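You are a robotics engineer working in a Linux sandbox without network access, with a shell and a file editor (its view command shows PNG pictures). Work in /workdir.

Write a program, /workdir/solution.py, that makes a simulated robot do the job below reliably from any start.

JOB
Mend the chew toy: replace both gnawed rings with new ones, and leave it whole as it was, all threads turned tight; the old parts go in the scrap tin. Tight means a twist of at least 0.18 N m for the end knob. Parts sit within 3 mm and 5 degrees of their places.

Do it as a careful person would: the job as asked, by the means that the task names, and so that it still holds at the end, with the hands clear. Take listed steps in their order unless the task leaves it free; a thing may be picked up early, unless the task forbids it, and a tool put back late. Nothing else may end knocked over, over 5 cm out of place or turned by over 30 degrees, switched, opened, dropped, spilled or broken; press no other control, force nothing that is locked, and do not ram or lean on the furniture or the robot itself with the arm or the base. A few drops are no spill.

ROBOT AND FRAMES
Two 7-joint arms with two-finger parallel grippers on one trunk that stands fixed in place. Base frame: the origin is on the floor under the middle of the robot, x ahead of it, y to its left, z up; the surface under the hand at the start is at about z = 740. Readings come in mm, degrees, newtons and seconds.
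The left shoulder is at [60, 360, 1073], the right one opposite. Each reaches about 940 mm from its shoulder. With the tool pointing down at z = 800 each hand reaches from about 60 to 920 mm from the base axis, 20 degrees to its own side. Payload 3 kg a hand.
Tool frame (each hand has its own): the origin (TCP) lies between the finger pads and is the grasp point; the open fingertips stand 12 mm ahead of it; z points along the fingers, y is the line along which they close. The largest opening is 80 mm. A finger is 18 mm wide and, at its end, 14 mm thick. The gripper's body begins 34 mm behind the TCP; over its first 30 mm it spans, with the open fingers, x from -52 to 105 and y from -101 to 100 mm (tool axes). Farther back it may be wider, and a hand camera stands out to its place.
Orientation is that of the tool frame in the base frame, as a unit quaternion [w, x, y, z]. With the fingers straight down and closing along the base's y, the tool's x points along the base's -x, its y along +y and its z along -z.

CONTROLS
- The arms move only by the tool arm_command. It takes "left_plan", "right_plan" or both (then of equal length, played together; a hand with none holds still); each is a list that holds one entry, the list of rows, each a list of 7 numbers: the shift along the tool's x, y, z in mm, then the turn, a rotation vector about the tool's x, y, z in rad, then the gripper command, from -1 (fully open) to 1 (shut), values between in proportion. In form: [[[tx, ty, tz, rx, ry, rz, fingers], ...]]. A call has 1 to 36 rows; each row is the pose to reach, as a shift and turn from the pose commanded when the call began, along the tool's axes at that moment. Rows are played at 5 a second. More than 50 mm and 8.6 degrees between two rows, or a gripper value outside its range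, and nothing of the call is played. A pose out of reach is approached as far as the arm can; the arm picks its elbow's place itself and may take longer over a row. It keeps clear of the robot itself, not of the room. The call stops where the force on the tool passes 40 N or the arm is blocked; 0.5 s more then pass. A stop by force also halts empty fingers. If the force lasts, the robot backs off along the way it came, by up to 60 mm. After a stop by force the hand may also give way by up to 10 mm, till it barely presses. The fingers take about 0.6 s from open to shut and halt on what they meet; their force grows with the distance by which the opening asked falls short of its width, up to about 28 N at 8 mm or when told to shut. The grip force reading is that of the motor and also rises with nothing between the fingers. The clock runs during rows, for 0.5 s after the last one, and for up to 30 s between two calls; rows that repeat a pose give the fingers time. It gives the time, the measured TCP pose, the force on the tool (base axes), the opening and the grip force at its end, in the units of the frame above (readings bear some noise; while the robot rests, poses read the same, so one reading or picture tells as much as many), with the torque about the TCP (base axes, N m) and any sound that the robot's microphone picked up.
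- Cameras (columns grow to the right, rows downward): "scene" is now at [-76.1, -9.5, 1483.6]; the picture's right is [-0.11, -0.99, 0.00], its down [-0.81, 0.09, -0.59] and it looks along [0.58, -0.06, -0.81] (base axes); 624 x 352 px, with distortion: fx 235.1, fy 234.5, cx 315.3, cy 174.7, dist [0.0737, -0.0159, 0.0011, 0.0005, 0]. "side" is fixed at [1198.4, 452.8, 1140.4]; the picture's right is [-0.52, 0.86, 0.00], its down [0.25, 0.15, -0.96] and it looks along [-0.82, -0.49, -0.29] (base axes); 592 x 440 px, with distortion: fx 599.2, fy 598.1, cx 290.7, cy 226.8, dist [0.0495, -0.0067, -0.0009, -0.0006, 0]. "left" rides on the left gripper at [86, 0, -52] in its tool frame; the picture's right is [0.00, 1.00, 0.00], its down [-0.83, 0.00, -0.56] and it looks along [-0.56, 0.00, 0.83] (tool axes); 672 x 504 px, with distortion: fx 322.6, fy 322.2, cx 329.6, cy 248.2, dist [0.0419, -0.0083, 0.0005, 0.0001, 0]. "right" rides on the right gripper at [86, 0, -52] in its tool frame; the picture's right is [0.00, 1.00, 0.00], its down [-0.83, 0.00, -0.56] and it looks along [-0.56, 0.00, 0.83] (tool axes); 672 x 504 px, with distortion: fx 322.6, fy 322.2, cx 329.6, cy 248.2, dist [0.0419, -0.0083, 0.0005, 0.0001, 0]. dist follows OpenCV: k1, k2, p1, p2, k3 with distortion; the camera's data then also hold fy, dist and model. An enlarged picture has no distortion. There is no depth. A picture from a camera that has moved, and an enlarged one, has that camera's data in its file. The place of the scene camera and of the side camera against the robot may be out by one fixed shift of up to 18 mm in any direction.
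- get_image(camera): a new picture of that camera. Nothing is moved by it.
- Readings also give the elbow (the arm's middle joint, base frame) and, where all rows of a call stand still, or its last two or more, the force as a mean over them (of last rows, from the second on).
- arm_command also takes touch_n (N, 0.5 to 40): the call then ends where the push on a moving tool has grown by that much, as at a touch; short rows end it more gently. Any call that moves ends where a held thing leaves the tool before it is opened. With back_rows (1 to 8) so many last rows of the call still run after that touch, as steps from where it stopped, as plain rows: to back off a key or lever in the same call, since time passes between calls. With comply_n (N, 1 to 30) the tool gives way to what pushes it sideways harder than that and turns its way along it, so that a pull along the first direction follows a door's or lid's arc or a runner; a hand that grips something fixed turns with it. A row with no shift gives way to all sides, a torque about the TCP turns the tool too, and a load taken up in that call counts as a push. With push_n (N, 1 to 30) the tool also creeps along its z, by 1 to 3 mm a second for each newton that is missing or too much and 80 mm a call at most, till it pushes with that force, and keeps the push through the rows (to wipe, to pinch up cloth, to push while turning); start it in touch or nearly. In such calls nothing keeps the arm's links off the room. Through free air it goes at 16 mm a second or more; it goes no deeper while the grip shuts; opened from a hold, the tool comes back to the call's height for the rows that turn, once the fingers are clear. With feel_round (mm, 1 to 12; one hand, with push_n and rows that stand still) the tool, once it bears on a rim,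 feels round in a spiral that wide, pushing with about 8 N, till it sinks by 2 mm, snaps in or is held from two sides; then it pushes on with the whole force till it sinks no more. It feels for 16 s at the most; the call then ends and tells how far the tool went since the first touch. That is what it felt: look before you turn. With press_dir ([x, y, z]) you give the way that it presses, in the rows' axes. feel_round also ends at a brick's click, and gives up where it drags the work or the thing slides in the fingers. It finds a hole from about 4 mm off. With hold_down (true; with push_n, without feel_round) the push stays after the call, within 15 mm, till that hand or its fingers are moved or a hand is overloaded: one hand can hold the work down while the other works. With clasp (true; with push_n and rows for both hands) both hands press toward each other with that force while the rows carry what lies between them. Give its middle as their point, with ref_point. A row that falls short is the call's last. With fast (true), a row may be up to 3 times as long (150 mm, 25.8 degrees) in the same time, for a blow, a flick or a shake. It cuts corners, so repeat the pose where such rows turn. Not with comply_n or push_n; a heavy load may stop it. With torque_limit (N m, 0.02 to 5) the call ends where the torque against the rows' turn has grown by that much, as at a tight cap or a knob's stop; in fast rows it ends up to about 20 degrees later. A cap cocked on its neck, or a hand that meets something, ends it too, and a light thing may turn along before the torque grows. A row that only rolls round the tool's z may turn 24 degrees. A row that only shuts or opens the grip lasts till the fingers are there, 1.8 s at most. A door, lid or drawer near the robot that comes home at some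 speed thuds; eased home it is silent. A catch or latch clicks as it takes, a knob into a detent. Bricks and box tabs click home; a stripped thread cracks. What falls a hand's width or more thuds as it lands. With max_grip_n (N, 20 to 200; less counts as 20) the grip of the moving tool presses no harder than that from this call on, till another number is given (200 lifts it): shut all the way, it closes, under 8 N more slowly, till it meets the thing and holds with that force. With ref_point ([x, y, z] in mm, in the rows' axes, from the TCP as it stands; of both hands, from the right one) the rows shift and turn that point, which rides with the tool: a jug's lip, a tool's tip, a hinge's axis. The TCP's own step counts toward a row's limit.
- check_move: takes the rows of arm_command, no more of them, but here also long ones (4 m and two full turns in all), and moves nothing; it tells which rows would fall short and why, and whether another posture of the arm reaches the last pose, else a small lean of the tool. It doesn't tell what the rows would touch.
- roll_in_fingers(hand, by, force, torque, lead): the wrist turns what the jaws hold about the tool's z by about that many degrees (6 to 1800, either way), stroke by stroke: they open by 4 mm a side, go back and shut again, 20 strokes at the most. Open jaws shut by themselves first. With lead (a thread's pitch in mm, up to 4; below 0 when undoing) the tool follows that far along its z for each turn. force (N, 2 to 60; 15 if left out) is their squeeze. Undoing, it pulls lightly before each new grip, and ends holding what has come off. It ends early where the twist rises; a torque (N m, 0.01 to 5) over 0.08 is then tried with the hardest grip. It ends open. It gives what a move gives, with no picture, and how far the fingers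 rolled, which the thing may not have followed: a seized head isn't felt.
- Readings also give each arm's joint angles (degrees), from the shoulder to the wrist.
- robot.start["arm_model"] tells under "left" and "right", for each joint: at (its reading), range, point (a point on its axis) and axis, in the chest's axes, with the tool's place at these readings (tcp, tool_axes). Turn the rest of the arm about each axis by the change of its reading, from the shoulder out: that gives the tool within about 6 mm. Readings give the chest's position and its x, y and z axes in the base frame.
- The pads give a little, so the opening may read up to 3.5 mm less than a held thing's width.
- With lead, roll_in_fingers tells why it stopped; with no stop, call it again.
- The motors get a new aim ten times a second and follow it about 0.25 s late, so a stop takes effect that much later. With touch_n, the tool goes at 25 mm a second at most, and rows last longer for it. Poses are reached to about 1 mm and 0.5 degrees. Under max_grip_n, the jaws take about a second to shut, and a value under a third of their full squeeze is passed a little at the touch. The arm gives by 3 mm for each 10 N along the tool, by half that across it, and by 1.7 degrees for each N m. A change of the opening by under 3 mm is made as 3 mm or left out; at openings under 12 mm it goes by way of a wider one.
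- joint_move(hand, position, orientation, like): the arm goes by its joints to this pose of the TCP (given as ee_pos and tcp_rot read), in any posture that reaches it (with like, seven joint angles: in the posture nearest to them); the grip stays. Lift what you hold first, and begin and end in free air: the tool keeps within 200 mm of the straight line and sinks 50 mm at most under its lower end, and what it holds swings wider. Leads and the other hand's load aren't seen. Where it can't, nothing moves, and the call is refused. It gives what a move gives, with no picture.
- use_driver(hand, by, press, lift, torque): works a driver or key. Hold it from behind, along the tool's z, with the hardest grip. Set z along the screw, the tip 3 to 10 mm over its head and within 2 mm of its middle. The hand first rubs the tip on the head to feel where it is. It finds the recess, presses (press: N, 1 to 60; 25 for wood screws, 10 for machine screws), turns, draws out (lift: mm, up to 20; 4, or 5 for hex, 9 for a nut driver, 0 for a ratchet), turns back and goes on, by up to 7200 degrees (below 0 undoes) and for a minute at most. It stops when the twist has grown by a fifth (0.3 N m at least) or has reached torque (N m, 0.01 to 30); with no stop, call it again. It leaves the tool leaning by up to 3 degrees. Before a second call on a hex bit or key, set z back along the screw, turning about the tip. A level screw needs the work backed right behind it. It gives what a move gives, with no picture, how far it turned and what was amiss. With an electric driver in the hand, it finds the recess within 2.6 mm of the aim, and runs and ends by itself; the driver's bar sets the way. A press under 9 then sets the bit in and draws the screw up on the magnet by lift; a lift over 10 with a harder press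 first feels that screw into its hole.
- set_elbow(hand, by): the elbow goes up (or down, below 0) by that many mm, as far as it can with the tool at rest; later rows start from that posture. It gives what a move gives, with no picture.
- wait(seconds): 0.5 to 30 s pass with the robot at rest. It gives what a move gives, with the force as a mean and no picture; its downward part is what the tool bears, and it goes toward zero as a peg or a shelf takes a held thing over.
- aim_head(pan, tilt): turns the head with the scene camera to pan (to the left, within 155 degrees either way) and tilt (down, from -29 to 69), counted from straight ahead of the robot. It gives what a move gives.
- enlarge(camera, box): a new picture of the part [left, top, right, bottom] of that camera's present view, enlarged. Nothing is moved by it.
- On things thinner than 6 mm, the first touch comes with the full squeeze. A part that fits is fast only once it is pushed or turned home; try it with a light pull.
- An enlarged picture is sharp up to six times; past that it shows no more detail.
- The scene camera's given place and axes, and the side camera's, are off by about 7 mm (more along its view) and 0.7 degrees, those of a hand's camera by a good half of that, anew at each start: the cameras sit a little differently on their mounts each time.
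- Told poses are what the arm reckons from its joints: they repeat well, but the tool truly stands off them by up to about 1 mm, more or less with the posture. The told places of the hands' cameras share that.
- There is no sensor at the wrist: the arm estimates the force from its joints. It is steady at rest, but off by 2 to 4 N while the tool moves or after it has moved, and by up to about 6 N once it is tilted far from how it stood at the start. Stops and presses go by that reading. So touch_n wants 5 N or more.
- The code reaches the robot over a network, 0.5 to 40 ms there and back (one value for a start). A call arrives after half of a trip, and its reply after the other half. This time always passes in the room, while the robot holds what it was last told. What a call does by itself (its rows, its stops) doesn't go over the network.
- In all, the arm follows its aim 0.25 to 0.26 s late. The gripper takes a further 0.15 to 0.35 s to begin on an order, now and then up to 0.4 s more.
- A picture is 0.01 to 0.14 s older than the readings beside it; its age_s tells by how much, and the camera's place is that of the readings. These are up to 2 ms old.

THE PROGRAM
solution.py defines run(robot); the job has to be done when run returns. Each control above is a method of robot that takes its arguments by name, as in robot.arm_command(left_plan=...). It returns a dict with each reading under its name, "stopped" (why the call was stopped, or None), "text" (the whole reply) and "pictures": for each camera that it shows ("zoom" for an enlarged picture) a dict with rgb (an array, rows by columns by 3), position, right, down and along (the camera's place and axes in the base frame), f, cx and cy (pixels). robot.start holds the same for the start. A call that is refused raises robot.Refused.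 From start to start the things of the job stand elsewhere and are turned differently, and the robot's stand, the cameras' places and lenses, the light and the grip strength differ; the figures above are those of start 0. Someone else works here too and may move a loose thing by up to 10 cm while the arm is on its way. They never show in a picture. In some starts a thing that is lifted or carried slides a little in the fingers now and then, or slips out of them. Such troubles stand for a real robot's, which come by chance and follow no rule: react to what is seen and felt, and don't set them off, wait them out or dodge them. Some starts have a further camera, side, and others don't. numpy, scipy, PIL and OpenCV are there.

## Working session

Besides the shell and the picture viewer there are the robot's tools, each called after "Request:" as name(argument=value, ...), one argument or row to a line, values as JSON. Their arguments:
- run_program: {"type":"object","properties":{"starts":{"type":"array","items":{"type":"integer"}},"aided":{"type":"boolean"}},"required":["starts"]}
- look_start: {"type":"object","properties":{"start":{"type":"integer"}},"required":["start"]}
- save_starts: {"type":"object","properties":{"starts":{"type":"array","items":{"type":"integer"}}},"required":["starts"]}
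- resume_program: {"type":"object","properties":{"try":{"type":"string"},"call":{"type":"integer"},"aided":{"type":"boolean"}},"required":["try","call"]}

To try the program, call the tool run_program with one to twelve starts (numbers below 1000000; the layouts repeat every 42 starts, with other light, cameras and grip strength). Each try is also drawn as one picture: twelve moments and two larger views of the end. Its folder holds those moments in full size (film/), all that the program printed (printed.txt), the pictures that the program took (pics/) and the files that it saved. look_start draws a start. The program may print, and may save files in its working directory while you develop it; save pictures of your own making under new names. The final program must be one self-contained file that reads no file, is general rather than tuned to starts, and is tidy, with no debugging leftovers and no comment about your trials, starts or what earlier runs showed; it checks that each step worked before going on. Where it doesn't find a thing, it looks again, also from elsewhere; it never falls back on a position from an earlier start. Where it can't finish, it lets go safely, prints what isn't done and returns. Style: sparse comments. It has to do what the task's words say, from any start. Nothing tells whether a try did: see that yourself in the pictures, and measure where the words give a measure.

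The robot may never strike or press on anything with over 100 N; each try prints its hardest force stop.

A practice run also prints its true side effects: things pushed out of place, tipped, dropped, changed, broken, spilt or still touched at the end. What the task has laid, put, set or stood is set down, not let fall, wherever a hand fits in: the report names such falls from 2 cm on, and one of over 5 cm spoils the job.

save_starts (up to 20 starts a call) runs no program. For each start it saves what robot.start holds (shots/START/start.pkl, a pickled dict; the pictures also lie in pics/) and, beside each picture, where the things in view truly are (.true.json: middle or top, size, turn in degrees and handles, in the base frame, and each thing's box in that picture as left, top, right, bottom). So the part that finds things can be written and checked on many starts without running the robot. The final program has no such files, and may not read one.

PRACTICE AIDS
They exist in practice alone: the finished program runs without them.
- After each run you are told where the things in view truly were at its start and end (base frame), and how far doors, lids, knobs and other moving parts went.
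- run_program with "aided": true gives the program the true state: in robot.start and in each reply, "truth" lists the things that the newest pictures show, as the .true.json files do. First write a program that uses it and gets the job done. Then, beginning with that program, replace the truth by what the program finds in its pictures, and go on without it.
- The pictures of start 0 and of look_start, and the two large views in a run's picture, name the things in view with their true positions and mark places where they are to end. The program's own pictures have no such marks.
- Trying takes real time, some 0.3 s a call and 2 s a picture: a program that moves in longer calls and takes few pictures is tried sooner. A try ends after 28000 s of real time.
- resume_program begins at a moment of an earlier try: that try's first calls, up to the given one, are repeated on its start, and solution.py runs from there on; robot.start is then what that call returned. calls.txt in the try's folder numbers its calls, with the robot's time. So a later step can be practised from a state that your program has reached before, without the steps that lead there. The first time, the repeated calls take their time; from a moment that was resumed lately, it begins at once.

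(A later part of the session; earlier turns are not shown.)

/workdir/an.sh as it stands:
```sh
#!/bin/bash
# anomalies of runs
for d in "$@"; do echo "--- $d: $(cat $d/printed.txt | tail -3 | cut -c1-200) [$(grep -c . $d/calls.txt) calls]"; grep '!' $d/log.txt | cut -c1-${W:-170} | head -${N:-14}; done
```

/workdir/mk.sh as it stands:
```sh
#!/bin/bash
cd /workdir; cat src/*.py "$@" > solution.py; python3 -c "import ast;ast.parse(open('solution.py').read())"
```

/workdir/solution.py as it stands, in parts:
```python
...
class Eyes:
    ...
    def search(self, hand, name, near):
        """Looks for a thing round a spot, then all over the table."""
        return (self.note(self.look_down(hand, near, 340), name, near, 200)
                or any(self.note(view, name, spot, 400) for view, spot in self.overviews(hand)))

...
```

Request:
run_program(
  starts=[135,136,137,138,139,140,141,142,143,144,145,146],
  aided=true,
)

```text
start 135: the program ran to its end; ended at 620 s after 434 calls; force stops 0; side effects: none; picture: runs/091_start135/film.png
truly, at the start (base frame, mm): chew toy axle middle [535.0, -68.0, 797.0], turned 147.0 degrees; nub ring middle [535.0, -68.0, 777.0], turned 147.0 degrees; new treat ring middle [638.0, 37.0, 747.0], turned -115.0 degrees; spacer ring middle [535.0, -68.0, 805.0], turned 147.0 degrees; new treat ring middle [877.0, -84.0, 747.0], turned -74.0 degrees; nub ring middle [535.0, -68.0, 833.0], turned 147.0 degrees; end knob middle [535.0, -68.0, 855.0], turned 147.0 degrees; gnawed ring middle [535.0, -68.0, 791.0], turned 147.0 degrees; gnawed ring middle [535.0, -68.0, 819.0], turned 147.0 degrees; scrap top [391.0, 26.0, 744.0], turned 175.0 degrees; leaflet middle [529.0, -256.0, 873.0], turned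 -177.0 degrees; scrap tin middle [391.0, 26.0, 751.0], turned 175.0 degrees
truly, at the end (base frame, mm): chew toy axle middle [537.0, -68.0, 797.0], turned 153.0 degrees; nub ring middle [537.0, -67.0, 777.0], turned 153.0 degrees; new treat ring middle [537.0, -68.0, 791.0], turned -149.0 degrees; spacer ring middle [537.0, -67.0, 805.0], turned 123.0 degrees; new treat ring middle [537.0, -68.0, 819.0], turned 161.0 degrees; nub ring middle [537.0, -68.0, 833.0], turned 122.0 degrees; end knob middle [537.0, -68.0, 855.0], turned -117.0 degrees; gnawed ring middle [389.0, -2.0, 751.0], turned -177.0 degrees; gnawed ring middle [394.0, 55.0, 751.0], turned -120.0 degrees; scrap top [391.0, 26.0, 744.0], turned 175.0 degrees; leaflet middle [529.0, -256.0, 873.0], turned -177.0 degrees
The chew toy is mended.

start 136: the program ran to its end; ended at 648 s after 449 calls; force stops 0; side effects: none; picture: runs/091_start136/film.png
truly, at the start (base frame, mm): chew toy axle middle [630.0, 126.0, 797.0], turned -99.0 degrees; nub ring middle [630.0, 126.0, 777.0], turned -99.0 degrees; new treat ring middle [863.0, 45.0, 747.0], turned 168.0 degrees; spacer ring middle [630.0, 126.0, 805.0], turned -99.0 degrees; new treat ring middle [490.0, -22.0, 747.0], turned 101.0 degrees; nub ring middle [630.0, 126.0, 833.0], turned -99.0 degrees; end knob middle [630.0, 126.0, 855.0], turned -99.0 degrees; gnawed ring middle [630.0, 126.0, 791.0], turned -99.0 degrees; gnawed ring middle [630.0, 126.0, 819.0], turned -99.0 degrees; scrap top [327.0, 18.0, 744.0], turned -166.0 degrees; leaflet middle [547.0, -206.0, 873.0], turned -169.0 degrees; scrap tin middle [327.0, 18.0, 751.0], turned -166.0 degrees
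truly, at the end (base frame, mm): chew toy axle middle [633.0, 126.0, 797.0], turned -110.0 degrees; nub ring middle [633.0, 126.0, 777.0], turned -110.0 degrees; new treat ring middle [633.0, 126.0, 819.0], turned 76.0 degrees; spacer ring middle [633.0, 126.0, 805.0], turned -101.0 degrees; new treat ring middle [633.0, 126.0, 791.0], turned -20.0 degrees; nub ring middle [633.0, 126.0, 833.0], turned -61.0 degrees; end knob middle [633.0, 126.0, 855.0], turned 27.0 degrees; gnawed ring middle [321.0, 46.0, 751.0], turned -28.0 degrees; gnawed ring middle [334.0, -9.0, 751.0], turned -125.0 degrees; scrap top [327.0, 18.0, 744.0], turned -166.0 degrees; leaflet middle [547.0, -206.0, 873.0], turned -169.0 degrees
The chew toy is mended.

start 137: the program ran to its end; ended at 645 s after 461 calls; force stops 0; side effects: none; picture: runs/091_start137/film.png
truly, at the start (base frame, mm): chew toy axle middle [643.0, -197.0, 797.0], turned 155.0 degrees; nub ring middle [643.0, -197.0, 777.0], turned 155.0 degrees; new treat ring middle [841.0, -105.0, 747.0], turned -102.0 degrees; spacer ring middle [643.0, -197.0, 805.0], turned 155.0 degrees; new treat ring middle [841.0, -224.0, 747.0], turned -161.0 degrees; nub ring middle [643.0, -197.0, 833.0], turned 155.0 degrees; end knob middle [643.0, -197.0, 855.0], turned 155.0 degrees; gnawed ring middle [643.0, -197.0, 791.0], turned 155.0 degrees; gnawed ring middle [643.0, -197.0, 819.0], turned 155.0 degrees; scrap top [442.0, -81.0, 744.0], turned 168.0 degrees; leaflet middle [556.0, -377.0, 873.0], turned 166.0 degrees; scrap tin middle [442.0, -81.0, 751.0], turned 168.0 degrees
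truly, at the end (base frame, mm): chew toy axle middle [641.0, -197.0, 797.0], turned 147.0 degrees; nub ring middle [641.0, -197.0, 777.0], turned 146.0 degrees; new treat ring middle [641.0, -197.0, 819.0], turned -80.0 degrees; spacer ring middle [641.0, -197.0, 805.0], turned 115.0 degrees; new treat ring middle [641.0, -197.0, 791.0], turned 106.0 degrees; nub ring middle [641.0, -197.0, 833.0], turned 114.0 degrees; end knob middle [641.0, -197.0, 855.0], turned 165.0 degrees; gnawed ring middle [448.0, -50.0, 751.0], turned 124.0 degrees; gnawed ring middle [439.0, -108.0, 751.0], turned 155.0 degrees; scrap top [442.0, -81.0, 744.0], turned 168.0 degrees; leaflet middle [556.0, -377.0, 873.0], turned 166.0 degrees
The chew toy is mended.

start 138: the program ran to its end; ended at 856 s after 558 calls; force stops 0; side effects: none; picture: runs/091_start138/film.png
truly, at the start (base frame, mm): chew toy axle middle [687.0, -88.0, 797.0], turned -161.0 degrees; nub ring middle [687.0, -88.0, 777.0], turned -161.0 degrees; new treat ring middle [500.0, -24.0, 747.0], turned -49.0 degrees; spacer ring middle [687.0, -88.0, 805.0], turned -161.0 degrees; new treat ring middle [826.0, -146.0, 747.0], turned 148.0 degrees; nub ring middle [687.0, -88.0, 833.0], turned -161.0 degrees; end knob middle [687.0, -88.0, 855.0], turned -161.0 degrees; gnawed ring middle [687.0, -88.0, 791.0], turned -161.0 degrees; gnawed ring middle [687.0, -88.0, 819.0], turned -161.0 degrees; scrap top [319.0, -28.0, 744.0], turned 178.0 degrees; leaflet middle [488.0, -247.0, 873.0], turned 177.0 degrees
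truly, at the end (base frame, mm): chew toy axle middle [689.0, -90.0, 797.0], turned -174.0 degrees; nub ring middle [689.0, -89.0, 777.0], turned -173.0 degrees; new treat ring middle [689.0, -90.0, 819.0], turned -15.0 degrees; spacer ring middle [689.0, -90.0, 805.0], turned 137.0 degrees; new treat ring middle [689.0, -90.0, 791.0], turned 142.0 degrees; nub ring middle [689.0, -90.0, 833.0], turned 144.0 degrees; end knob middle [689.0, -90.0, 855.0], turned 98.0 degrees; gnawed ring middle [317.0, -58.0, 751.0], turned 172.0 degrees; gnawed ring middle [319.0, 1.0, 751.0], turned 170.0 degrees; scrap top [319.0, -28.0, 744.0], turned 178.0 degrees; leaflet middle [488.0, -247.0, 873.0], turned 177.0 degrees
The chew toy is mended.

start 139: the program ran to its end; ended at 690 s after 483 calls; force stops 0; side effects: none; picture: runs/091_start139/film.png
truly, at the start (base frame, mm): chew toy axle middle [757.0, 74.0, 797.0], turned 145.0 degrees; nub ring middle [757.0, 74.0, 777.0], turned 145.0 degrees; new treat ring middle [641.0, 108.0, 747.0], turned -152.0 degrees; spacer ring middle [757.0, 74.0, 805.0], turned 145.0 degrees; new treat ring middle [671.0, -33.0, 747.0], turned -5.0 degrees; nub ring middle [757.0, 74.0, 833.0], turned 145.0 degrees; end knob middle [757.0, 74.0, 855.0], turned 145.0 degrees; gnawed ring middle [757.0, 74.0, 791.0], turned 145.0 degrees; gnawed ring middle [757.0, 74.0, 819.0], turned 145.0 degrees; scrap top [399.0, -23.0, 744.0], turned -165.0 degrees; leaflet middle [602.0, -230.0, 873.0], turned -165.0 degrees; scrap tin middle [399.0, -23.0, 751.0], turned -165.0 degrees
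truly, at the end (base frame, mm): chew toy axle middle [755.0, 72.0, 797.0], turned 133.0 degrees; nub ring middle [755.0, 73.0, 777.0], turned 133.0 degrees; new treat ring middle [755.0, 73.0, 791.0], turned 173.0 degrees; spacer ring middle [755.0, 73.0, 805.0], turned -15.0 degrees; new treat ring middle [754.0, 73.0, 819.0], turned 41.0 degrees; nub ring middle [755.0, 73.0, 833.0], turned 62.0 degrees; end knob middle [755.0, 72.0, 855.0], turned -111.0 degrees; gnawed ring middle [406.0, -51.0, 751.0], turned -117.0 degrees; gnawed ring middle [392.0, 6.0, 751.0], turned -116.0 degrees; scrap top [399.0, -23.0, 744.0], turned -165.0 degrees
The chew toy is mended.

start 140: the program ran to its end; ended at 641 s after 448 calls; force stops 0; side effects: none; picture: runs/091_start140/film.png
truly, at the start (base frame, mm): chew toy axle middle [690.0, -37.0, 797.0], turned 159.0 degrees; nub ring middle [690.0, -37.0, 777.0], turned 159.0 degrees; new treat ring middle [770.0, 129.0, 747.0], turned -70.0 degrees; spacer ring middle [690.0, -37.0, 805.0], turned 159.0 degrees; new treat ring middle [846.0, -25.0, 747.0], turned -155.0 degrees; nub ring middle [690.0, -37.0, 833.0], turned 159.0 degrees; end knob middle [690.0, -37.0, 855.0], turned 159.0 degrees; gnawed ring middle [690.0, -37.0, 791.0], turned 159.0 degrees; gnawed ring middle [690.0, -37.0, 819.0], turned 159.0 degrees; scrap top [582.0, -60.0, 744.0], turned 15.0 degrees; leaflet middle [588.0, -260.0, 873.0], turned -167.0 degrees; scrap tin middle [582.0, -60.0, 751.0], turned 15.0 degrees
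truly, at the end (base frame, mm): chew toy axle middle [692.0, -40.0, 797.0], turned 138.0 degrees; nub ring middle [691.0, -40.0, 777.0], turned 137.0 degrees; new treat ring middle [691.0, -40.0, 819.0], turned -165.0 degrees; spacer ring middle [691.0, -40.0, 805.0], turned 156.0 degrees; new treat ring middle [692.0, -40.0, 791.0], turned 144.0 degrees; nub ring middle [691.0, -40.0, 833.0], turned 105.0 degrees; end knob middle [692.0, -40.0, 855.0], turned -75.0 degrees; gnawed ring middle [589.0, -87.0, 751.0], turned -178.0 degrees; gnawed ring middle [573.0, -32.0, 751.0], turned 169.0 degrees; scrap top [582.0, -60.0, 744.0], turned 15.0 degrees; leaflet middle [588.0, -260.0, 873.0], turned -167.0 degrees
The chew toy is mended.

start 141: the program ran to its end; ended at 605 s after 427 calls; force stops 0; side effects: none; picture: runs/091_start141/film.png
truly, at the start (base frame, mm): chew toy axle middle [500.0, 91.0, 797.0], turned -146.0 degrees; nub ring middle [500.0, 91.0, 777.0], turned -146.0 degrees; new treat ring middle [830.0, 353.0, 747.0], turned 18.0 degrees; spacer ring middle [500.0, 91.0, 805.0], turned -146.0 degrees; new treat ring middle [646.0, 219.0, 747.0], turned 153.0 degrees; nub ring middle [500.0, 91.0, 833.0], turned -146.0 degrees; end knob middle [500.0, 91.0, 855.0], turned -146.0 degrees; gnawed ring middle [500.0, 91.0, 791.0], turned -146.0 degrees; gnawed ring middle [500.0, 91.0, 819.0], turned -146.0 degrees; scrap top [400.0, -26.0, 744.0], turned -142.0 degrees; leaflet middle [716.0, -170.0, 873.0], turned -149.0 degrees; scrap tin middle [400.0, -26.0, 751.0], turned -142.0 degrees
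truly, at the end (base frame, mm): chew toy axle middle [503.0, 92.0, 797.0], turned -121.0 degrees; nub ring middle [503.0, 91.0, 777.0], turned -120.0 degrees; new treat ring middle [503.0, 91.0, 819.0], turned -107.0 degrees; spacer ring middle [503.0, 91.0, 805.0], turned -140.0 degrees; new treat ring middle [504.0, 91.0, 791.0], turned 130.0 degrees; nub ring middle [503.0, 91.0, 833.0], turned -71.0 degrees; end knob middle [503.0, 92.0, 855.0], turned -62.0 degrees; gnawed ring middle [379.0, -5.0, 751.0], turned -115.0 degrees; gnawed ring middle [421.0, -45.0, 751.0], turned -87.0 degrees; scrap top [400.0, -26.0, 744.0], turned -142.0 degrees
The chew toy is mended.

start 142: the program ran to its end; ended at 638 s after 448 calls; force stops 0; side effects: none; picture: runs/091_start142/film.png
truly, at the start (base frame, mm): chew toy axle middle [712.0, -38.0, 797.0], turned 95.0 degrees; nub ring middle [712.0, -38.0, 777.0], turned 95.0 degrees; new treat ring middle [818.0, -84.0, 747.0], turned 16.0 degrees; spacer ring middle [712.0, -38.0, 805.0], turned 95.0 degrees; new treat ring middle [688.0, 134.0, 747.0], turned -74.0 degrees; nub ring middle [712.0, -38.0, 833.0], turned 95.0 degrees; end knob middle [712.0, -38.0, 855.0], turned 95.0 degrees; gnawed ring middle [712.0, -38.0, 791.0], turned 95.0 degrees; gnawed ring middle [712.0, -38.0, 819.0], turned 95.0 degrees; scrap top [534.0, 47.0, 744.0], turned -100.0 degrees; leaflet middle [485.0, -244.0, 873.0], turned 167.0 degrees; scrap tin middle [534.0, 47.0, 751.0], turned -100.0 degrees
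truly, at the end (base frame, mm): chew toy axle middle [714.0, -38.0, 797.0], turned 83.0 degrees; nub ring middle [714.0, -38.0, 777.0], turned 83.0 degrees; new treat ring middle [714.0, -37.0, 791.0], turned 20.0 degrees; spacer ring middle [714.0, -38.0, 805.0], turned 73.0 degrees; new treat ring middle [714.0, -37.0, 819.0], turned -70.0 degrees; nub ring middle [714.0, -38.0, 833.0], turned 51.0 degrees; end knob middle [714.0, -38.0, 855.0], turned 172.0 degrees; gnawed ring middle [562.0, 42.0, 751.0], turned 119.0 degrees; gnawed ring middle [506.0, 53.0, 751.0], turned 118.0 degrees; scrap top [534.0, 47.0, 744.0], turned -100.0 degrees; leaflet middle [485.0, -244.0, 873.0], turned 167.0 degrees
The chew toy is mended.

start 143: the program ran to its end; ended at 753 s after 552 calls; force stops 0; side effects: none; picture: runs/091_start143/film.png
truly, at the start (base frame, mm): chew toy axle middle [712.0, 35.0, 797.0], turned -120.0 degrees; nub ring middle [712.0, 35.0, 777.0], turned -120.0 degrees; new treat ring middle [663.0, 108.0, 747.0], turned -95.0 degrees; spacer ring middle [712.0, 35.0, 805.0], turned -120.0 degrees; new treat ring middle [795.0, 101.0, 747.0], turned 17.0 degrees; nub ring middle [712.0, 35.0, 833.0], turned -120.0 degrees; end knob middle [712.0, 35.0, 855.0], turned -120.0 degrees; gnawed ring middle [712.0, 35.0, 791.0], turned -120.0 degrees; gnawed ring middle [712.0, 35.0, 819.0], turned -120.0 degrees; scrap top [406.0, -35.0, 744.0], turned -148.0 degrees; leaflet middle [696.0, -196.0, 873.0], turned -145.0 degrees; scrap tin middle [406.0, -35.0, 751.0], turned -148.0 degrees
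truly, at the end (base frame, mm): chew toy axle middle [719.0, 31.0, 797.0], turned -156.0 degrees; nub ring middle [718.0, 31.0, 777.0], turned -156.0 degrees; new treat ring middle [719.0, 31.0, 791.0], turned -70.0 degrees; spacer ring middle [719.0, 31.0, 805.0], turned -157.0 degrees; new treat ring middle [718.0, 31.0, 819.0], turned -9.0 degrees; nub ring middle [719.0, 31.0, 833.0], turned -137.0 degrees; end knob middle [719.0, 31.0, 855.0], turned 67.0 degrees; gnawed ring middle [422.0, -60.0, 751.0], turned 91.0 degrees; gnawed ring middle [391.0, -9.0, 751.0], turned 111.0 degrees; scrap top [406.0, -35.0, 744.0], turned -148.0 degrees
The chew toy is mended.

start 144: the program ran to its end; ended at 617 s after 435 calls; force stops 0; side effects: none; picture: runs/091_start144/film.png
truly, at the start (base frame, mm): chew toy axle middle [601.0, 19.0, 797.0], turned 120.0 degrees; nub ring middle [601.0, 19.0, 777.0], turned 120.0 degrees; new treat ring middle [912.0, 194.0, 747.0], turned 108.0 degrees; spacer ring middle [601.0, 19.0, 805.0], turned 120.0 degrees; new treat ring middle [659.0, 131.0, 747.0], turned -44.0 degrees; nub ring middle [601.0, 19.0, 833.0], turned 120.0 degrees; end knob middle [601.0, 19.0, 855.0], turned 120.0 degrees; gnawed ring middle [601.0, 19.0, 791.0], turned 120.0 degrees; gnawed ring middle [601.0, 19.0, 819.0], turned 120.0 degrees; scrap top [416.0, 105.0, 744.0], turned -176.0 degrees; leaflet middle [599.0, -148.0, 873.0], turned -179.0 degrees; scrap tin middle [416.0, 105.0, 751.0], turned -176.0 degrees
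truly, at the end (base frame, mm): chew toy axle middle [601.0, 15.0, 797.0], turned 109.0 degrees; nub ring middle [601.0, 15.0, 777.0], turned 109.0 degrees; new treat ring middle [602.0, 15.0, 819.0], turned 26.0 degrees; spacer ring middle [602.0, 15.0, 805.0], turned 89.0 degrees; new treat ring middle [602.0, 15.0, 791.0], turned -66.0 degrees; nub ring middle [601.0, 15.0, 833.0], turned 88.0 degrees; end knob middle [601.0, 15.0, 855.0], turned -99.0 degrees; gnawed ring middle [413.0, 134.0, 751.0], turned 145.0 degrees; gnawed ring middle [418.0, 76.0, 751.0], turned 114.0 degrees; scrap top [416.0, 105.0, 744.0], turned -176.0 degrees
The chew toy is mended.

start 145: the program ran to its end; ended at 624 s after 422 calls; force stops 0; side effects: none; picture: runs/091_start145/film.png
truly, at the start (base frame, mm): chew toy axle middle [769.0, 138.0, 797.0], turned -143.0 degrees; nub ring middle [769.0, 138.0, 777.0], turned -143.0 degrees; new treat ring middle [841.0, 205.0, 747.0], turned 134.0 degrees; spacer ring middle [769.0, 138.0, 805.0], turned -143.0 degrees; new treat ring middle [535.0, -90.0, 747.0], turned 6.0 degrees; nub ring middle [769.0, 138.0, 833.0], turned -143.0 degrees; end knob middle [769.0, 138.0, 855.0], turned -143.0 degrees; gnawed ring middle [769.0, 138.0, 791.0], turned -143.0 degrees; gnawed ring middle [769.0, 138.0, 819.0], turned -143.0 degrees; scrap top [646.0, 67.0, 744.0], turned -152.0 degrees; leaflet middle [725.0, -306.0, 873.0], turned -150.0 degrees; scrap tin middle [646.0, 67.0, 751.0], turned -152.0 degrees
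truly, at the end (base frame, mm): chew toy axle middle [771.0, 137.0, 797.0], turned -116.0 degrees; nub ring middle [771.0, 138.0, 777.0], turned -116.0 degrees; new treat ring middle [770.0, 137.0, 791.0], turned 113.0 degrees; spacer ring middle [771.0, 138.0, 805.0], turned -56.0 degrees; new treat ring middle [770.0, 138.0, 819.0], turned 4.0 degrees; nub ring middle [770.0, 138.0, 833.0], turned 173.0 degrees; end knob middle [771.0, 137.0, 855.0], turned -45.0 degrees; gnawed ring middle [661.0, 42.0, 751.0], turned -127.0 degrees; gnawed ring middle [632.0, 95.0, 751.0], turned -137.0 degrees; scrap top [646.0, 67.0, 744.0], turned -152.0 degrees
The chew toy is mended.

start 146: the program ran to its end; ended at 622 s after 428 calls; force stops 0; side effects: none; picture: runs/091_start146/film.png
truly, at the start (base frame, mm): chew toy axle middle [573.0, -268.0, 797.0], turned 169.0 degrees; nub ring middle [573.0, -268.0, 777.0], turned 169.0 degrees; new treat ring middle [705.0, -273.0, 747.0], turned 139.0 degrees; spacer ring middle [573.0, -268.0, 805.0], turned 169.0 degrees; new treat ring middle [582.0, -157.0, 747.0], turned 96.0 degrees; nub ring middle [573.0, -268.0, 833.0], turned 169.0 degrees; end knob middle [573.0, -268.0, 855.0], turned 169.0 degrees; gnawed ring middle [573.0, -268.0, 791.0], turned 169.0 degrees; gnawed ring middle [573.0, -268.0, 819.0], turned 169.0 degrees; scrap top [417.0, -148.0, 744.0], turned 170.0 degrees; leaflet middle [504.0, -479.0, 873.0], turned 166.0 degrees; scrap tin middle [417.0, -148.0, 751.0], turned 170.0 degrees
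truly, at the end (base frame, mm): chew toy axle middle [573.0, -270.0, 797.0], turned 169.0 degrees; nub ring middle [573.0, -270.0, 777.0], turned 169.0 degrees; new treat ring middle [573.0, -270.0, 819.0], turned 137.0 degrees; spacer ring middle [573.0, -269.0, 805.0], turned 149.0 degrees; new treat ring middle [573.0, -269.0, 791.0], turned 54.0 degrees; nub ring middle [573.0, -270.0, 833.0], turned 175.0 degrees; end knob middle [573.0, -270.0, 855.0], turned 174.0 degrees; gnawed ring middle [422.0, -118.0, 751.0], turned -130.0 degrees; gnawed ring middle [414.0, -176.0, 751.0], turned 158.0 degrees; scrap top [417.0, -148.0, 744.0], turned 170.0 degrees; leaflet middle [504.0, -479.0, 873.0], turned 166.0 degrees
The chew toy is mended.
```

```bash
cd /workdir; W=170 N=14 ./an.sh runs/091* | grep -v 'slide gnawed.*1[123]\. \]\|posture off\|slide knob.* -[0-3]\.[0-9 ]  0\. \]$' | head -90
```

```text
--- runs/091_start135: The chew toy is mended. [434 calls]
--- runs/091_start136: The chew toy is mended. [449 calls]
283 !  # arm_command | stopped in row 6 (left hand): the held thing left the tool; the commanded pose is now the measured one | []
283 !  slack 3.2 0.0
284 !! TROUBLE in check_load : the part left the fingers < check_load
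--- runs/091_start137: The chew toy is mended. [461 calls]
134 !  # arm_command | stopped in row 17 (right hand): the held thing left the tool; the commanded pose is now the measured one | []
134 !  slack 0.0 23.3
135 !! TROUBLE in check_load : the part left the fingers < check_load
193 !  slide gnawed 1 arm_command [ 2.5 -0.7 -9.8  2. ] [  0.6  -0.1 -11.6  15. ]
--- runs/091_start138: The chew toy is mended. [558 calls]
259 !  # arm_command | stopped in row 11 (left hand): the force on the tool changed by as much as was asked; the commanded pose now lies on the row's line, as far along a
259 !! TROUBLE in bring : the left hand met something < bring take pick_up settle move play
313 !  # arm_command | stopped in row 6 (left hand): the held thing left the tool; the commanded pose is now the measured one | []
313 !  slack 39.4 0.0
314 !! TROUBLE in check_load : the part left the fingers < check_load
363 !  # arm_command | stopped in row 10 (left hand): the held thing left the tool; the commanded pose is now the measured one | ['heard: thud']
363 !  slack 5.5 0.1
364 !! TROUBLE in check_load : the part left the fingers < check_load
379 !  # arm_command | stopped in row 5 (left hand): the held thing left the tool; the commanded pose is now the measured one | []
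379 !  slack 40.6 0.0
380 !! TROUBLE in check_load : the part left the fingers < check_load
--- runs/091_start139: The chew toy is mended. [483 calls]
233 !! TROUBLE in approach : things do not stay put < approach spot
--- runs/091_start140: The chew toy is mended. [448 calls]
247 !  # arm_command | stopped in row 5 (left hand): the held thing left the tool; the commanded pose is now the measured one | []
247 !  slack 39.8 0.1
248 !! TROUBLE in check_load : the part left the fingers < check_load
--- runs/091_start141: The chew toy is mended. [427 calls]
296 !  # arm_command | stopped in row 3 (left hand): the force on the tool changed by as much as was asked; the commanded pose now lies on the row's line, as far along as
--- runs/091_start142: The chew toy is mended. [448 calls]
--- runs/091_start143: The chew toy is mended. [552 calls]
124 !  # arm_command | stopped in row 3 (left hand): the held thing left the tool; the commanded pose is now the measured one | []
124 !  slack 39.1 0.0
125 !! TROUBLE in check_load : the part left the fingers < check_load
128 !  note knob False 0.29  end kn [714, 35, 865] y152 t0
186 !  slide knob arm_command [ 1.3  0.6 -2.5  1. ] [  1.2   0.4 -24.4   0. ]
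190 !  # arm_command | stopped in row 10 (left hand): the force on the tool changed by as much as was asked; the commanded pose now lies on the row's line, as far along a
--- runs/091_start144: The chew toy is mended. [435 calls]
--- runs/091_start145: The chew toy is mended. [422 calls]
--- runs/091_start146: The chew toy is mended. [428 calls]
```

```bash
cd /workdir && awk '$1>=245 && $1<=400' runs/091_start138/log.txt | cut -c1-190; echo; awk '$1>=118 && $1<=196' runs/091_start143/log.txt | cut -c1-170 | grep -v twist
```

```text
246       lowered True [ -0.1  -0.7 -73.9] [-0.  -0.4  0.1]
250    tops treat 1 True 1.00 chew t [689, -90, 797] y-147 t0 new tr [500, -24, 747] y-49 t0 | new tr [689, -90, 791] y168 t0
250 == bring spacer axle t 390.5
257    note spacer True 1.00 0.15 [715.1  30.2   0. ] spacer [716, 31, 747] y163 t0
257    note nub 2 True 0.94 0.25 [784.5 -29.5   0. ] nub ri [688, -90, 777] y-147 t0 | nub ri [785, -29, 747] y-147 t0
257       at left [716.   32.9 806. ] heading -120 clear [56.7]
259 !  # arm_command | stopped in row 11 (left hand): the force on the tool changed by as much as was asked; the commanded pose now lies on the row's line, as far along as the tool got | []
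259 !! TROUBLE in bring : the left hand met something < bring take pick_up settle move play
259 == back_off t 405.8 [717.   32.4 766.9] 72.5
261 == bring spacer axle t 408.8
263    note knob True 1.00 [670.4 102.2   0. ] end kn [672, 104, 755] y107 t0
263    note nub 2 True 1.00 [784.4 -30.8   0. ] nub ri [688, -90, 777] y-147 t0 | nub ri [785, -29, 747] y-147 t0
267    note spacer True 1.00 0.00 [716.2  31.8   0. ] spacer [716, 31, 747] y163 t0
267    note knob True 0.76 [671.7 104.    0. ] end kn [672, 104, 755] y107 t0
267    note nub 2 True 0.62 0.35 [785.4 -27.7   0. ] nub ri [688, -90, 777] y-147 t0 | nub ri [785, -29, 747] y-147 t0
267       at left [714.5  27.1 806. ] heading 80 clear [53.9]
270       grip left spacer 51.1 15.0
272       carried [  9.9   0.  790.    8. ] hazard 2.8 strain [0.9] off 1 [  8.5  40.1  28.5 108.5 -29.6  38.7 -35.4]
272       at left [565.5  -7.6 806.1] heading 90 clear [58.1]
273    vacant True [565.9  50.1]
275       lowered True [  0.3   0.5 -49.5] [-0.1 -0.3 -0.3]
278    note spacer True 1.00 0.18 [565.3  50.1   0. ] spacer [566, 49, 747] y172 t0
278 == bring spacer axle t 457.0
283    note spacer True 1.00 [566.3  47.8   0. ] spacer [566, 49, 747] y172 t0
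283    note treat 2 True 0.91 [501.  -23.8   0. ] new tr [500, -24, 747] y-49 t0 | new tr [689, -90, 791] y168 t0
283       at right [563.2  51.7 806.3] heading -50 clear [64.2]
288       grip right spacer 50.3 13.0
290       carried [ -9.8   0.  835.    9. ] hazard 3.2 strain [0.6] off 0 [ 34.7  42.6   6.6  88.  -55.5  72.3 -51.2]
291    note toy True 1.00 [688.6 -91.5   0. ] chew t [689, -90, 797] y-147 t0
291       at right [655.8 -30.9 884.9] heading -60 clear [118.8]
292    held [ 0.6 -1.1  0. ] 0.91 [657.3 -33.5 868.7] spacer [657, -33, 877] y163 t0
297       lowered True [  0.4   0.8 -60.1] [0.3 0.7 0.1]
301    tops spacer True 1.00 chew t [688, -89, 797] y-147 t0 spacer [688, -89, 805] y163 t0
301 == bring treat 2 axle t 493.1
306    note treat 2 True 1.00 [499.3 -24.2   0. ] new tr [500, -24, 747] y-49 t0 | new tr [688, -90, 791] y168 t0
306       at left [503.4 -21.8 806.3] heading -130 clear [62.8]
311       grip left treat 2 42.5 13.1
313 !  # arm_command | stopped in row 6 (left hand): the held thing left the tool; the commanded pose is now the measured one | []
313 !  slack 39.4 0.0
314 !! TROUBLE in check_load : the part left the fingers < check_load
314 == back_off t 516.8 [583.5  24.6 833.3] 39.4
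316 == bring treat 2 axle t 519.5
316 == recover treat 2 t 519.5 [583.4  24.6 833.3] 75.7
317    note treat 2 True 1.00 [560.7  18.6   0. ] new tr [561, 19, 747] y-37 t0 | new tr [688, -90, 791] y168 t0
319    note treat 2 True 1.00 [560.5  18.8   0. ] new tr [561, 19, 747] y-37 t0 | new tr [688, -90, 791] y168 t0
319       at left [562.2  20.6 805.9] heading -120 clear [48.2]
322       grip left treat 2 42.5 14.9
324       carried [ 49.9   0.  835.    9. ] hazard 3.8 strain [0.9] off 0 [  8.9  38.8  26.7 103.1  73.2  16.4  67.5]
325    note toy True 1.00 [688.3 -89.8   0. ] chew t [688, -89, 797] y-147 t0
325       at left [665.8 -28.9 884.8] heading -70 clear [112.5]
326    held [-0.5  0.7  0. ] 0.78 [666.8 -31.7 868.6] new tr [666, -31, 875] y12 t0 | new tr [688, -90, 791] y168 t0
329       lowered True [  0.7  -0.6 -46.1] [ 0.4 -0.4  0. ]
333    tops treat 2 True 1.00 chew t [688, -89, 797] y-147 t0 new tr [689, -90, 819] y12 t0 | new tr [689, -90, 791] y168 t0
333 == bring nub 2 axle t 542.3
336    note nub 2 True 1.00 0.36 [785.3 -30.2   0. ] nub ri [688, -89, 777] y-147 t0 | nub ri [785, -29, 747] y-147 t0
336       at left [784.9 -25.5 806.3] heading -80 clear [40.5]
341       grip left nub 2 50.7 14.8
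343       carried [-39.9 -50.  835.    9. ] hazard 3.6 strain [0.8] off 1 [16.7 62.7  6.7 53.9 42.5 77.7 65.5]
344    note toy True 1.00 [688.5 -90.2   0. ] chew t [688, -89, 797] y-147 t0
344       at left [721.8 -31.7 883.7] heading -120 clear [124.3]
345    held [ 0. -0.  0.] 0.82 [720.3 -34.3 867.5] nub ri [688, -89, 777] y-147 t0 | nub ri [720, -34, 874] y173 t0
348       lowered True [ -0.1   0.1 -31.9] [-0.1  0.3 -0.2]
352    tops nub 2 True 1.00 chew t [688, -89, 797] y-147 t0 nub ri [688, -89, 777] y-147 t0 | nub ri [688, -90, 833] y172 t0
352 == bring knob axle t 567.4
355    note knob True 1.00 [672.2 103.6   0. ] end kn [672, 104, 755] y107 t0
355       at left [672.3 104.  806.6] heading -120 clear [84.2]
363 !  # arm_command | stopped in row 10 (left hand): the held thing left the tool; the commanded pose is now the measured one | ['heard: thud']
363 !  slack 5.5 0.1
364 !! TROUBLE in check_load : the part left the fingers < check_load
364 == back_off t 585.2 [695.5 -11.3 886.8] 0.0
366 == bring knob axle t 588.1
366 == recover knob t 588.1 [695.5 -11.3 886.8] 76.0
367    note knob True 1.00 [696.   10.2   0. ] end kn [697, 11, 755] y111 t0
373    note knob True 1.00 0.22 [696.1  11.4   0. ] end kn [697, 11, 755] y111 t0
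373       at left [695.9   9.8 807.4] heading 120 clear [26.]
379 !  # arm_command | stopped in row 5 (left hand): the held thing left the tool; the commanded pose is now the measured one | []
379 !  slack 40.6 0.0
380 !! TROUBLE in check_load : the part left the fingers < check_load
380 == back_off t 606.8 [696.8  11.8 807.2] 0.0
382 == bring knob axle t 610.1
382 == recover knob t 610.1 [696.9  11.9 807.2] 76.0
383    note knob True 1.00 0.25 [683.7  -1.6   0. ] end kn [684, -1, 755] y109 t0
385    note knob True 1.00 0.19 [684.   -1.4   0. ] end kn [684, -1, 755] y109 t0
385       at left [683.5  -1.5 806.7] heading 130 clear [16.7]
393       carried [ 134.1 -110.   790.    20. ] hazard 13.8 strain [11.6] off 0 [ 41.4  47.9 -12.8  71.6  10.6  61.7 111.6]
394    note toy True 1.00 [688.5 -89.5   0. ] chew t [688, -89, 797] y-147 t0
394       at left [692.6 -45.6 906.5] heading -96 clear [114.3]
398       lowered True [ -0.1  -0.1 -16.4] [-0.1  0.1 -0.4]

119    band 812.4 [713.7  36.1 867.1] chew t [714, 35, 797] y-95 t0 | end kn [714, 35, 865] y151 t0
121    band 812.4 [713.3  35.6 874.3] chew t [714, 35, 797] y-95 t0 | end kn [713, 34, 872] y151 t0
123    band 812.9 [713.1  35.7 888.4] chew t [714, 35, 797] y-95 t0 | end kn [713, 34, 886] y151 t0
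124 !  # arm_command | stopped in row 3 (left hand): the held thing left the tool; the commanded pose is now the measured one | []
124 !  slack 39.1 0.0
125 !! TROUBLE in check_load : the part left the fingers < check_load
125 == back_off t 166.6 [713.4  35.7 907.8] 0.0
127 == bring knob table t 169.7
127 == recover knob t 169.7 [713.4  35.7 907.8] 75.8
128 !  note knob False 0.29  end kn [714, 35, 865] y152 t0
129       at left [727.2  78.8 907.1] heading -108 clear [124.3]
130    tops knob True 1.00 chew t [714, 35, 797] y-95 t0 end kn [714, 35, 865] y152 t0
138    note toy True 0.97 [715.1  36.4   0. ] chew t [714, 35, 797] y-95 t0
138       at left [668.7  44.5 906.4] heading -12 clear [130.3]
150    band 814.8 [715.3  35.8 867.9] chew t [716, 37, 798] y175 t0 | end kn [716, 37, 866] y62 t0
152    band 822.5 [716.   36.  874.9] chew t [717, 37, 805] y175 t0 | end kn [717, 37, 873] y62 t0
153       lowered True [ 0.1  0.1 -6.8] [ 0.3  0.3 -0.2]
183    band 807.7 [714.8  35.8 867.3] chew t [716, 34, 797] y-173 t0 | end kn [715, 34, 865] y-27 t1
185    band 808.4 [714.7  36.4 874.5] chew t [716, 35, 797] y-173 t0 | end kn [715, 35, 872] y-27 t1
186 !  slide knob arm_command [ 1.3  0.6 -2.5  1. ] [  1.2   0.4 -24.4   0. ]
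187    band 808.7 [714.9  36.2 889.4] chew t [715, 35, 797] y-173 t0 | end kn [715, 35, 865] y-23 t0
189    band 826.4 [714.4  36.3 907.1] chew t [715, 35, 815] y-173 t0 | end kn [715, 35, 883] y-23 t0
190 !  # arm_command | stopped in row 10 (left hand): the force on the tool changed by as much as was asked; the commanded pose now lies on the row's line, as far along a
190       lowered False [  1.    0.2 -17.8] [0. 0. 0.]
```

```bash
cd /workdir && grep -m1 'note knob' runs/091_start138/log.txt; python3 -c "
import numpy as np; print(np.repeat(np.arange(0), []))"; sed -n 136,191p src/d_find.py; ./mk.sh && python3 - <<'E'
import ast,re,collections
s=open('/workdir/solution.py').read(); t=ast.parse(s)
names=collections.Counter(re.findall(r'[A-Za-z_]\w*',s))
for n in ast.walk(t):
    if isinstance(n,(ast.FunctionDef,ast.ClassDef)) and names[n.name]<2: print('unused',n.name)
    if isinstance(n,ast.Name) and isinstance(n.ctx,ast.Store) and names[n.id]<2: print('unused var',n.id)
    if isinstance(n,ast.alias) and names[n.asname or n.name]<2: print('unused import',n.name)
print(len(s.split('\n')),max(map(len,s.split('\n'))))
print([l for l in s.split('\n') if re.search(r'truth|open\(|print\(|debug|trial|start \d|pickle|TODO',l)])
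E
```

```text
141    note knob True 1.00 [624.3  39.    0. ] end kn [624, 39, 755] y103 t0
[]


def best_of(sights, least):
    """The distinct places of the sights that score well enough, the best first."""
    places = []
    for score, place in sorted(sights, key=lambda sight: -sight.score):
        if score >= least and all(norm((place - other)[:2]) > 30 for other in places):
            places.append(place)
    return places


def rate_lies(view, name, centres, axes, blur):
    """Like rate, for a part that lies any way up."""
    radius, height = kind_of(name)[:2]
    sight, mask = view.position - centres, view.masks[name.split()[0]]
    along = (sight * axes).sum(-1, keepdims=True)
    across, face = sight - along * axes, np.sign(along) * axes
    cos, sin, _ = toward(np.arange(0, 360, 15)).T[..., None, None]
    rays = unit(cos * across + sin * np.cross(axes, across))
    ends = np.clip(4 * (radius / norm(across)[:, None] - cos), -1, 1) * face

    def border(points, normals):
        inner, outer = (view.sample(points + side * blur * normals, view.shades) for side in (-1, 1))
        return seen_mean((view.sample(points - blur * normals, mask) * np.tanh((norm(inner - outer) / 0.3) ** 2)).T)

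    top, shown = centres + height / 2 * face, np.abs(along[:, 0]) / norm(sight)
    score = border(centres + (radius - 0.5) * rays + (height / 2 - 0.5) * ends, rays + ends)
    score *= seen_mean(view.sample(top + 0.7 * radius * rays, mask).T)
    if name != 'knob':
        return score * (1 - 0.3 * shown * (1 - border(top + HOLE_RADIUS * rays, -rays)))
    label = np.minimum(4 * seen_mean(view.sample(top + 11 * rays, view.masks['pale']).T), 1)
    return score * (1 - 0.3 * shown * np.abs(label - (along[:, 0] > 0)))


def find_lie(views, name, centres):
    """The best fit of a part in any attitude, bred from guesses at these centres."""
    centres = centres[np.mean([view.sample(centres, view.masks[name.split()[0]]) > 0.5 for view in views], 0) > 0.4]
    if not len(centres):
        return Lie(0, None, None)
    guesses = np.hstack([RANDOM.choice(centres, 40000), RANDOM.normal(size=(40000, 3))])
    for blur in np.geomspace(5, 1.5, 10):
        centres, axes = guesses[:, :3], unit(guesses[:, 3:])
        centres[:, 2] = np.maximum(centres[:, 2], TABLE + depth_below(name, axes))
        scores = np.array([rate_lies(view, name, centres, axes, blur) for view in views])
        order = np.argsort(-scores.sum(0))
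        best = np.hstack([centres, axes])[order[:int(12 * blur ** 2)]]
        spread = blur ** 1.5 * np.repeat([0.3, 0.015], 3)
        guesses = np.vstack([best, RANDOM.normal(RANDOM.choice(best, 3000), spread)])
    centre, axis = best[0].reshape(2, 3)
    return Lie(np.percentile(scores[:, order[0]], 70), centre, -axis if name != 'knob' and axis[2] < 0 else axis)


def hide_fingers(view, pose, width):
    for side, (near, far) in itertools.product((1, -1), (((-1, 16, 12), (-1, 18, -8)), ((7, 18, -8), (18, 41, -36)))):
        corners = [(x, side * (width / 2 + y), z) for *span, z in (near, far) for y in span for x in (-10.5, 10.5)]
        view.hide(pose[0] + np.array(corners) @ pose[1].T)
1731 120
["        print('The chew toy is mended.')", "        print(f'Not done, since {trouble}:', '; '.join(what for what, _ in steps))"]
```

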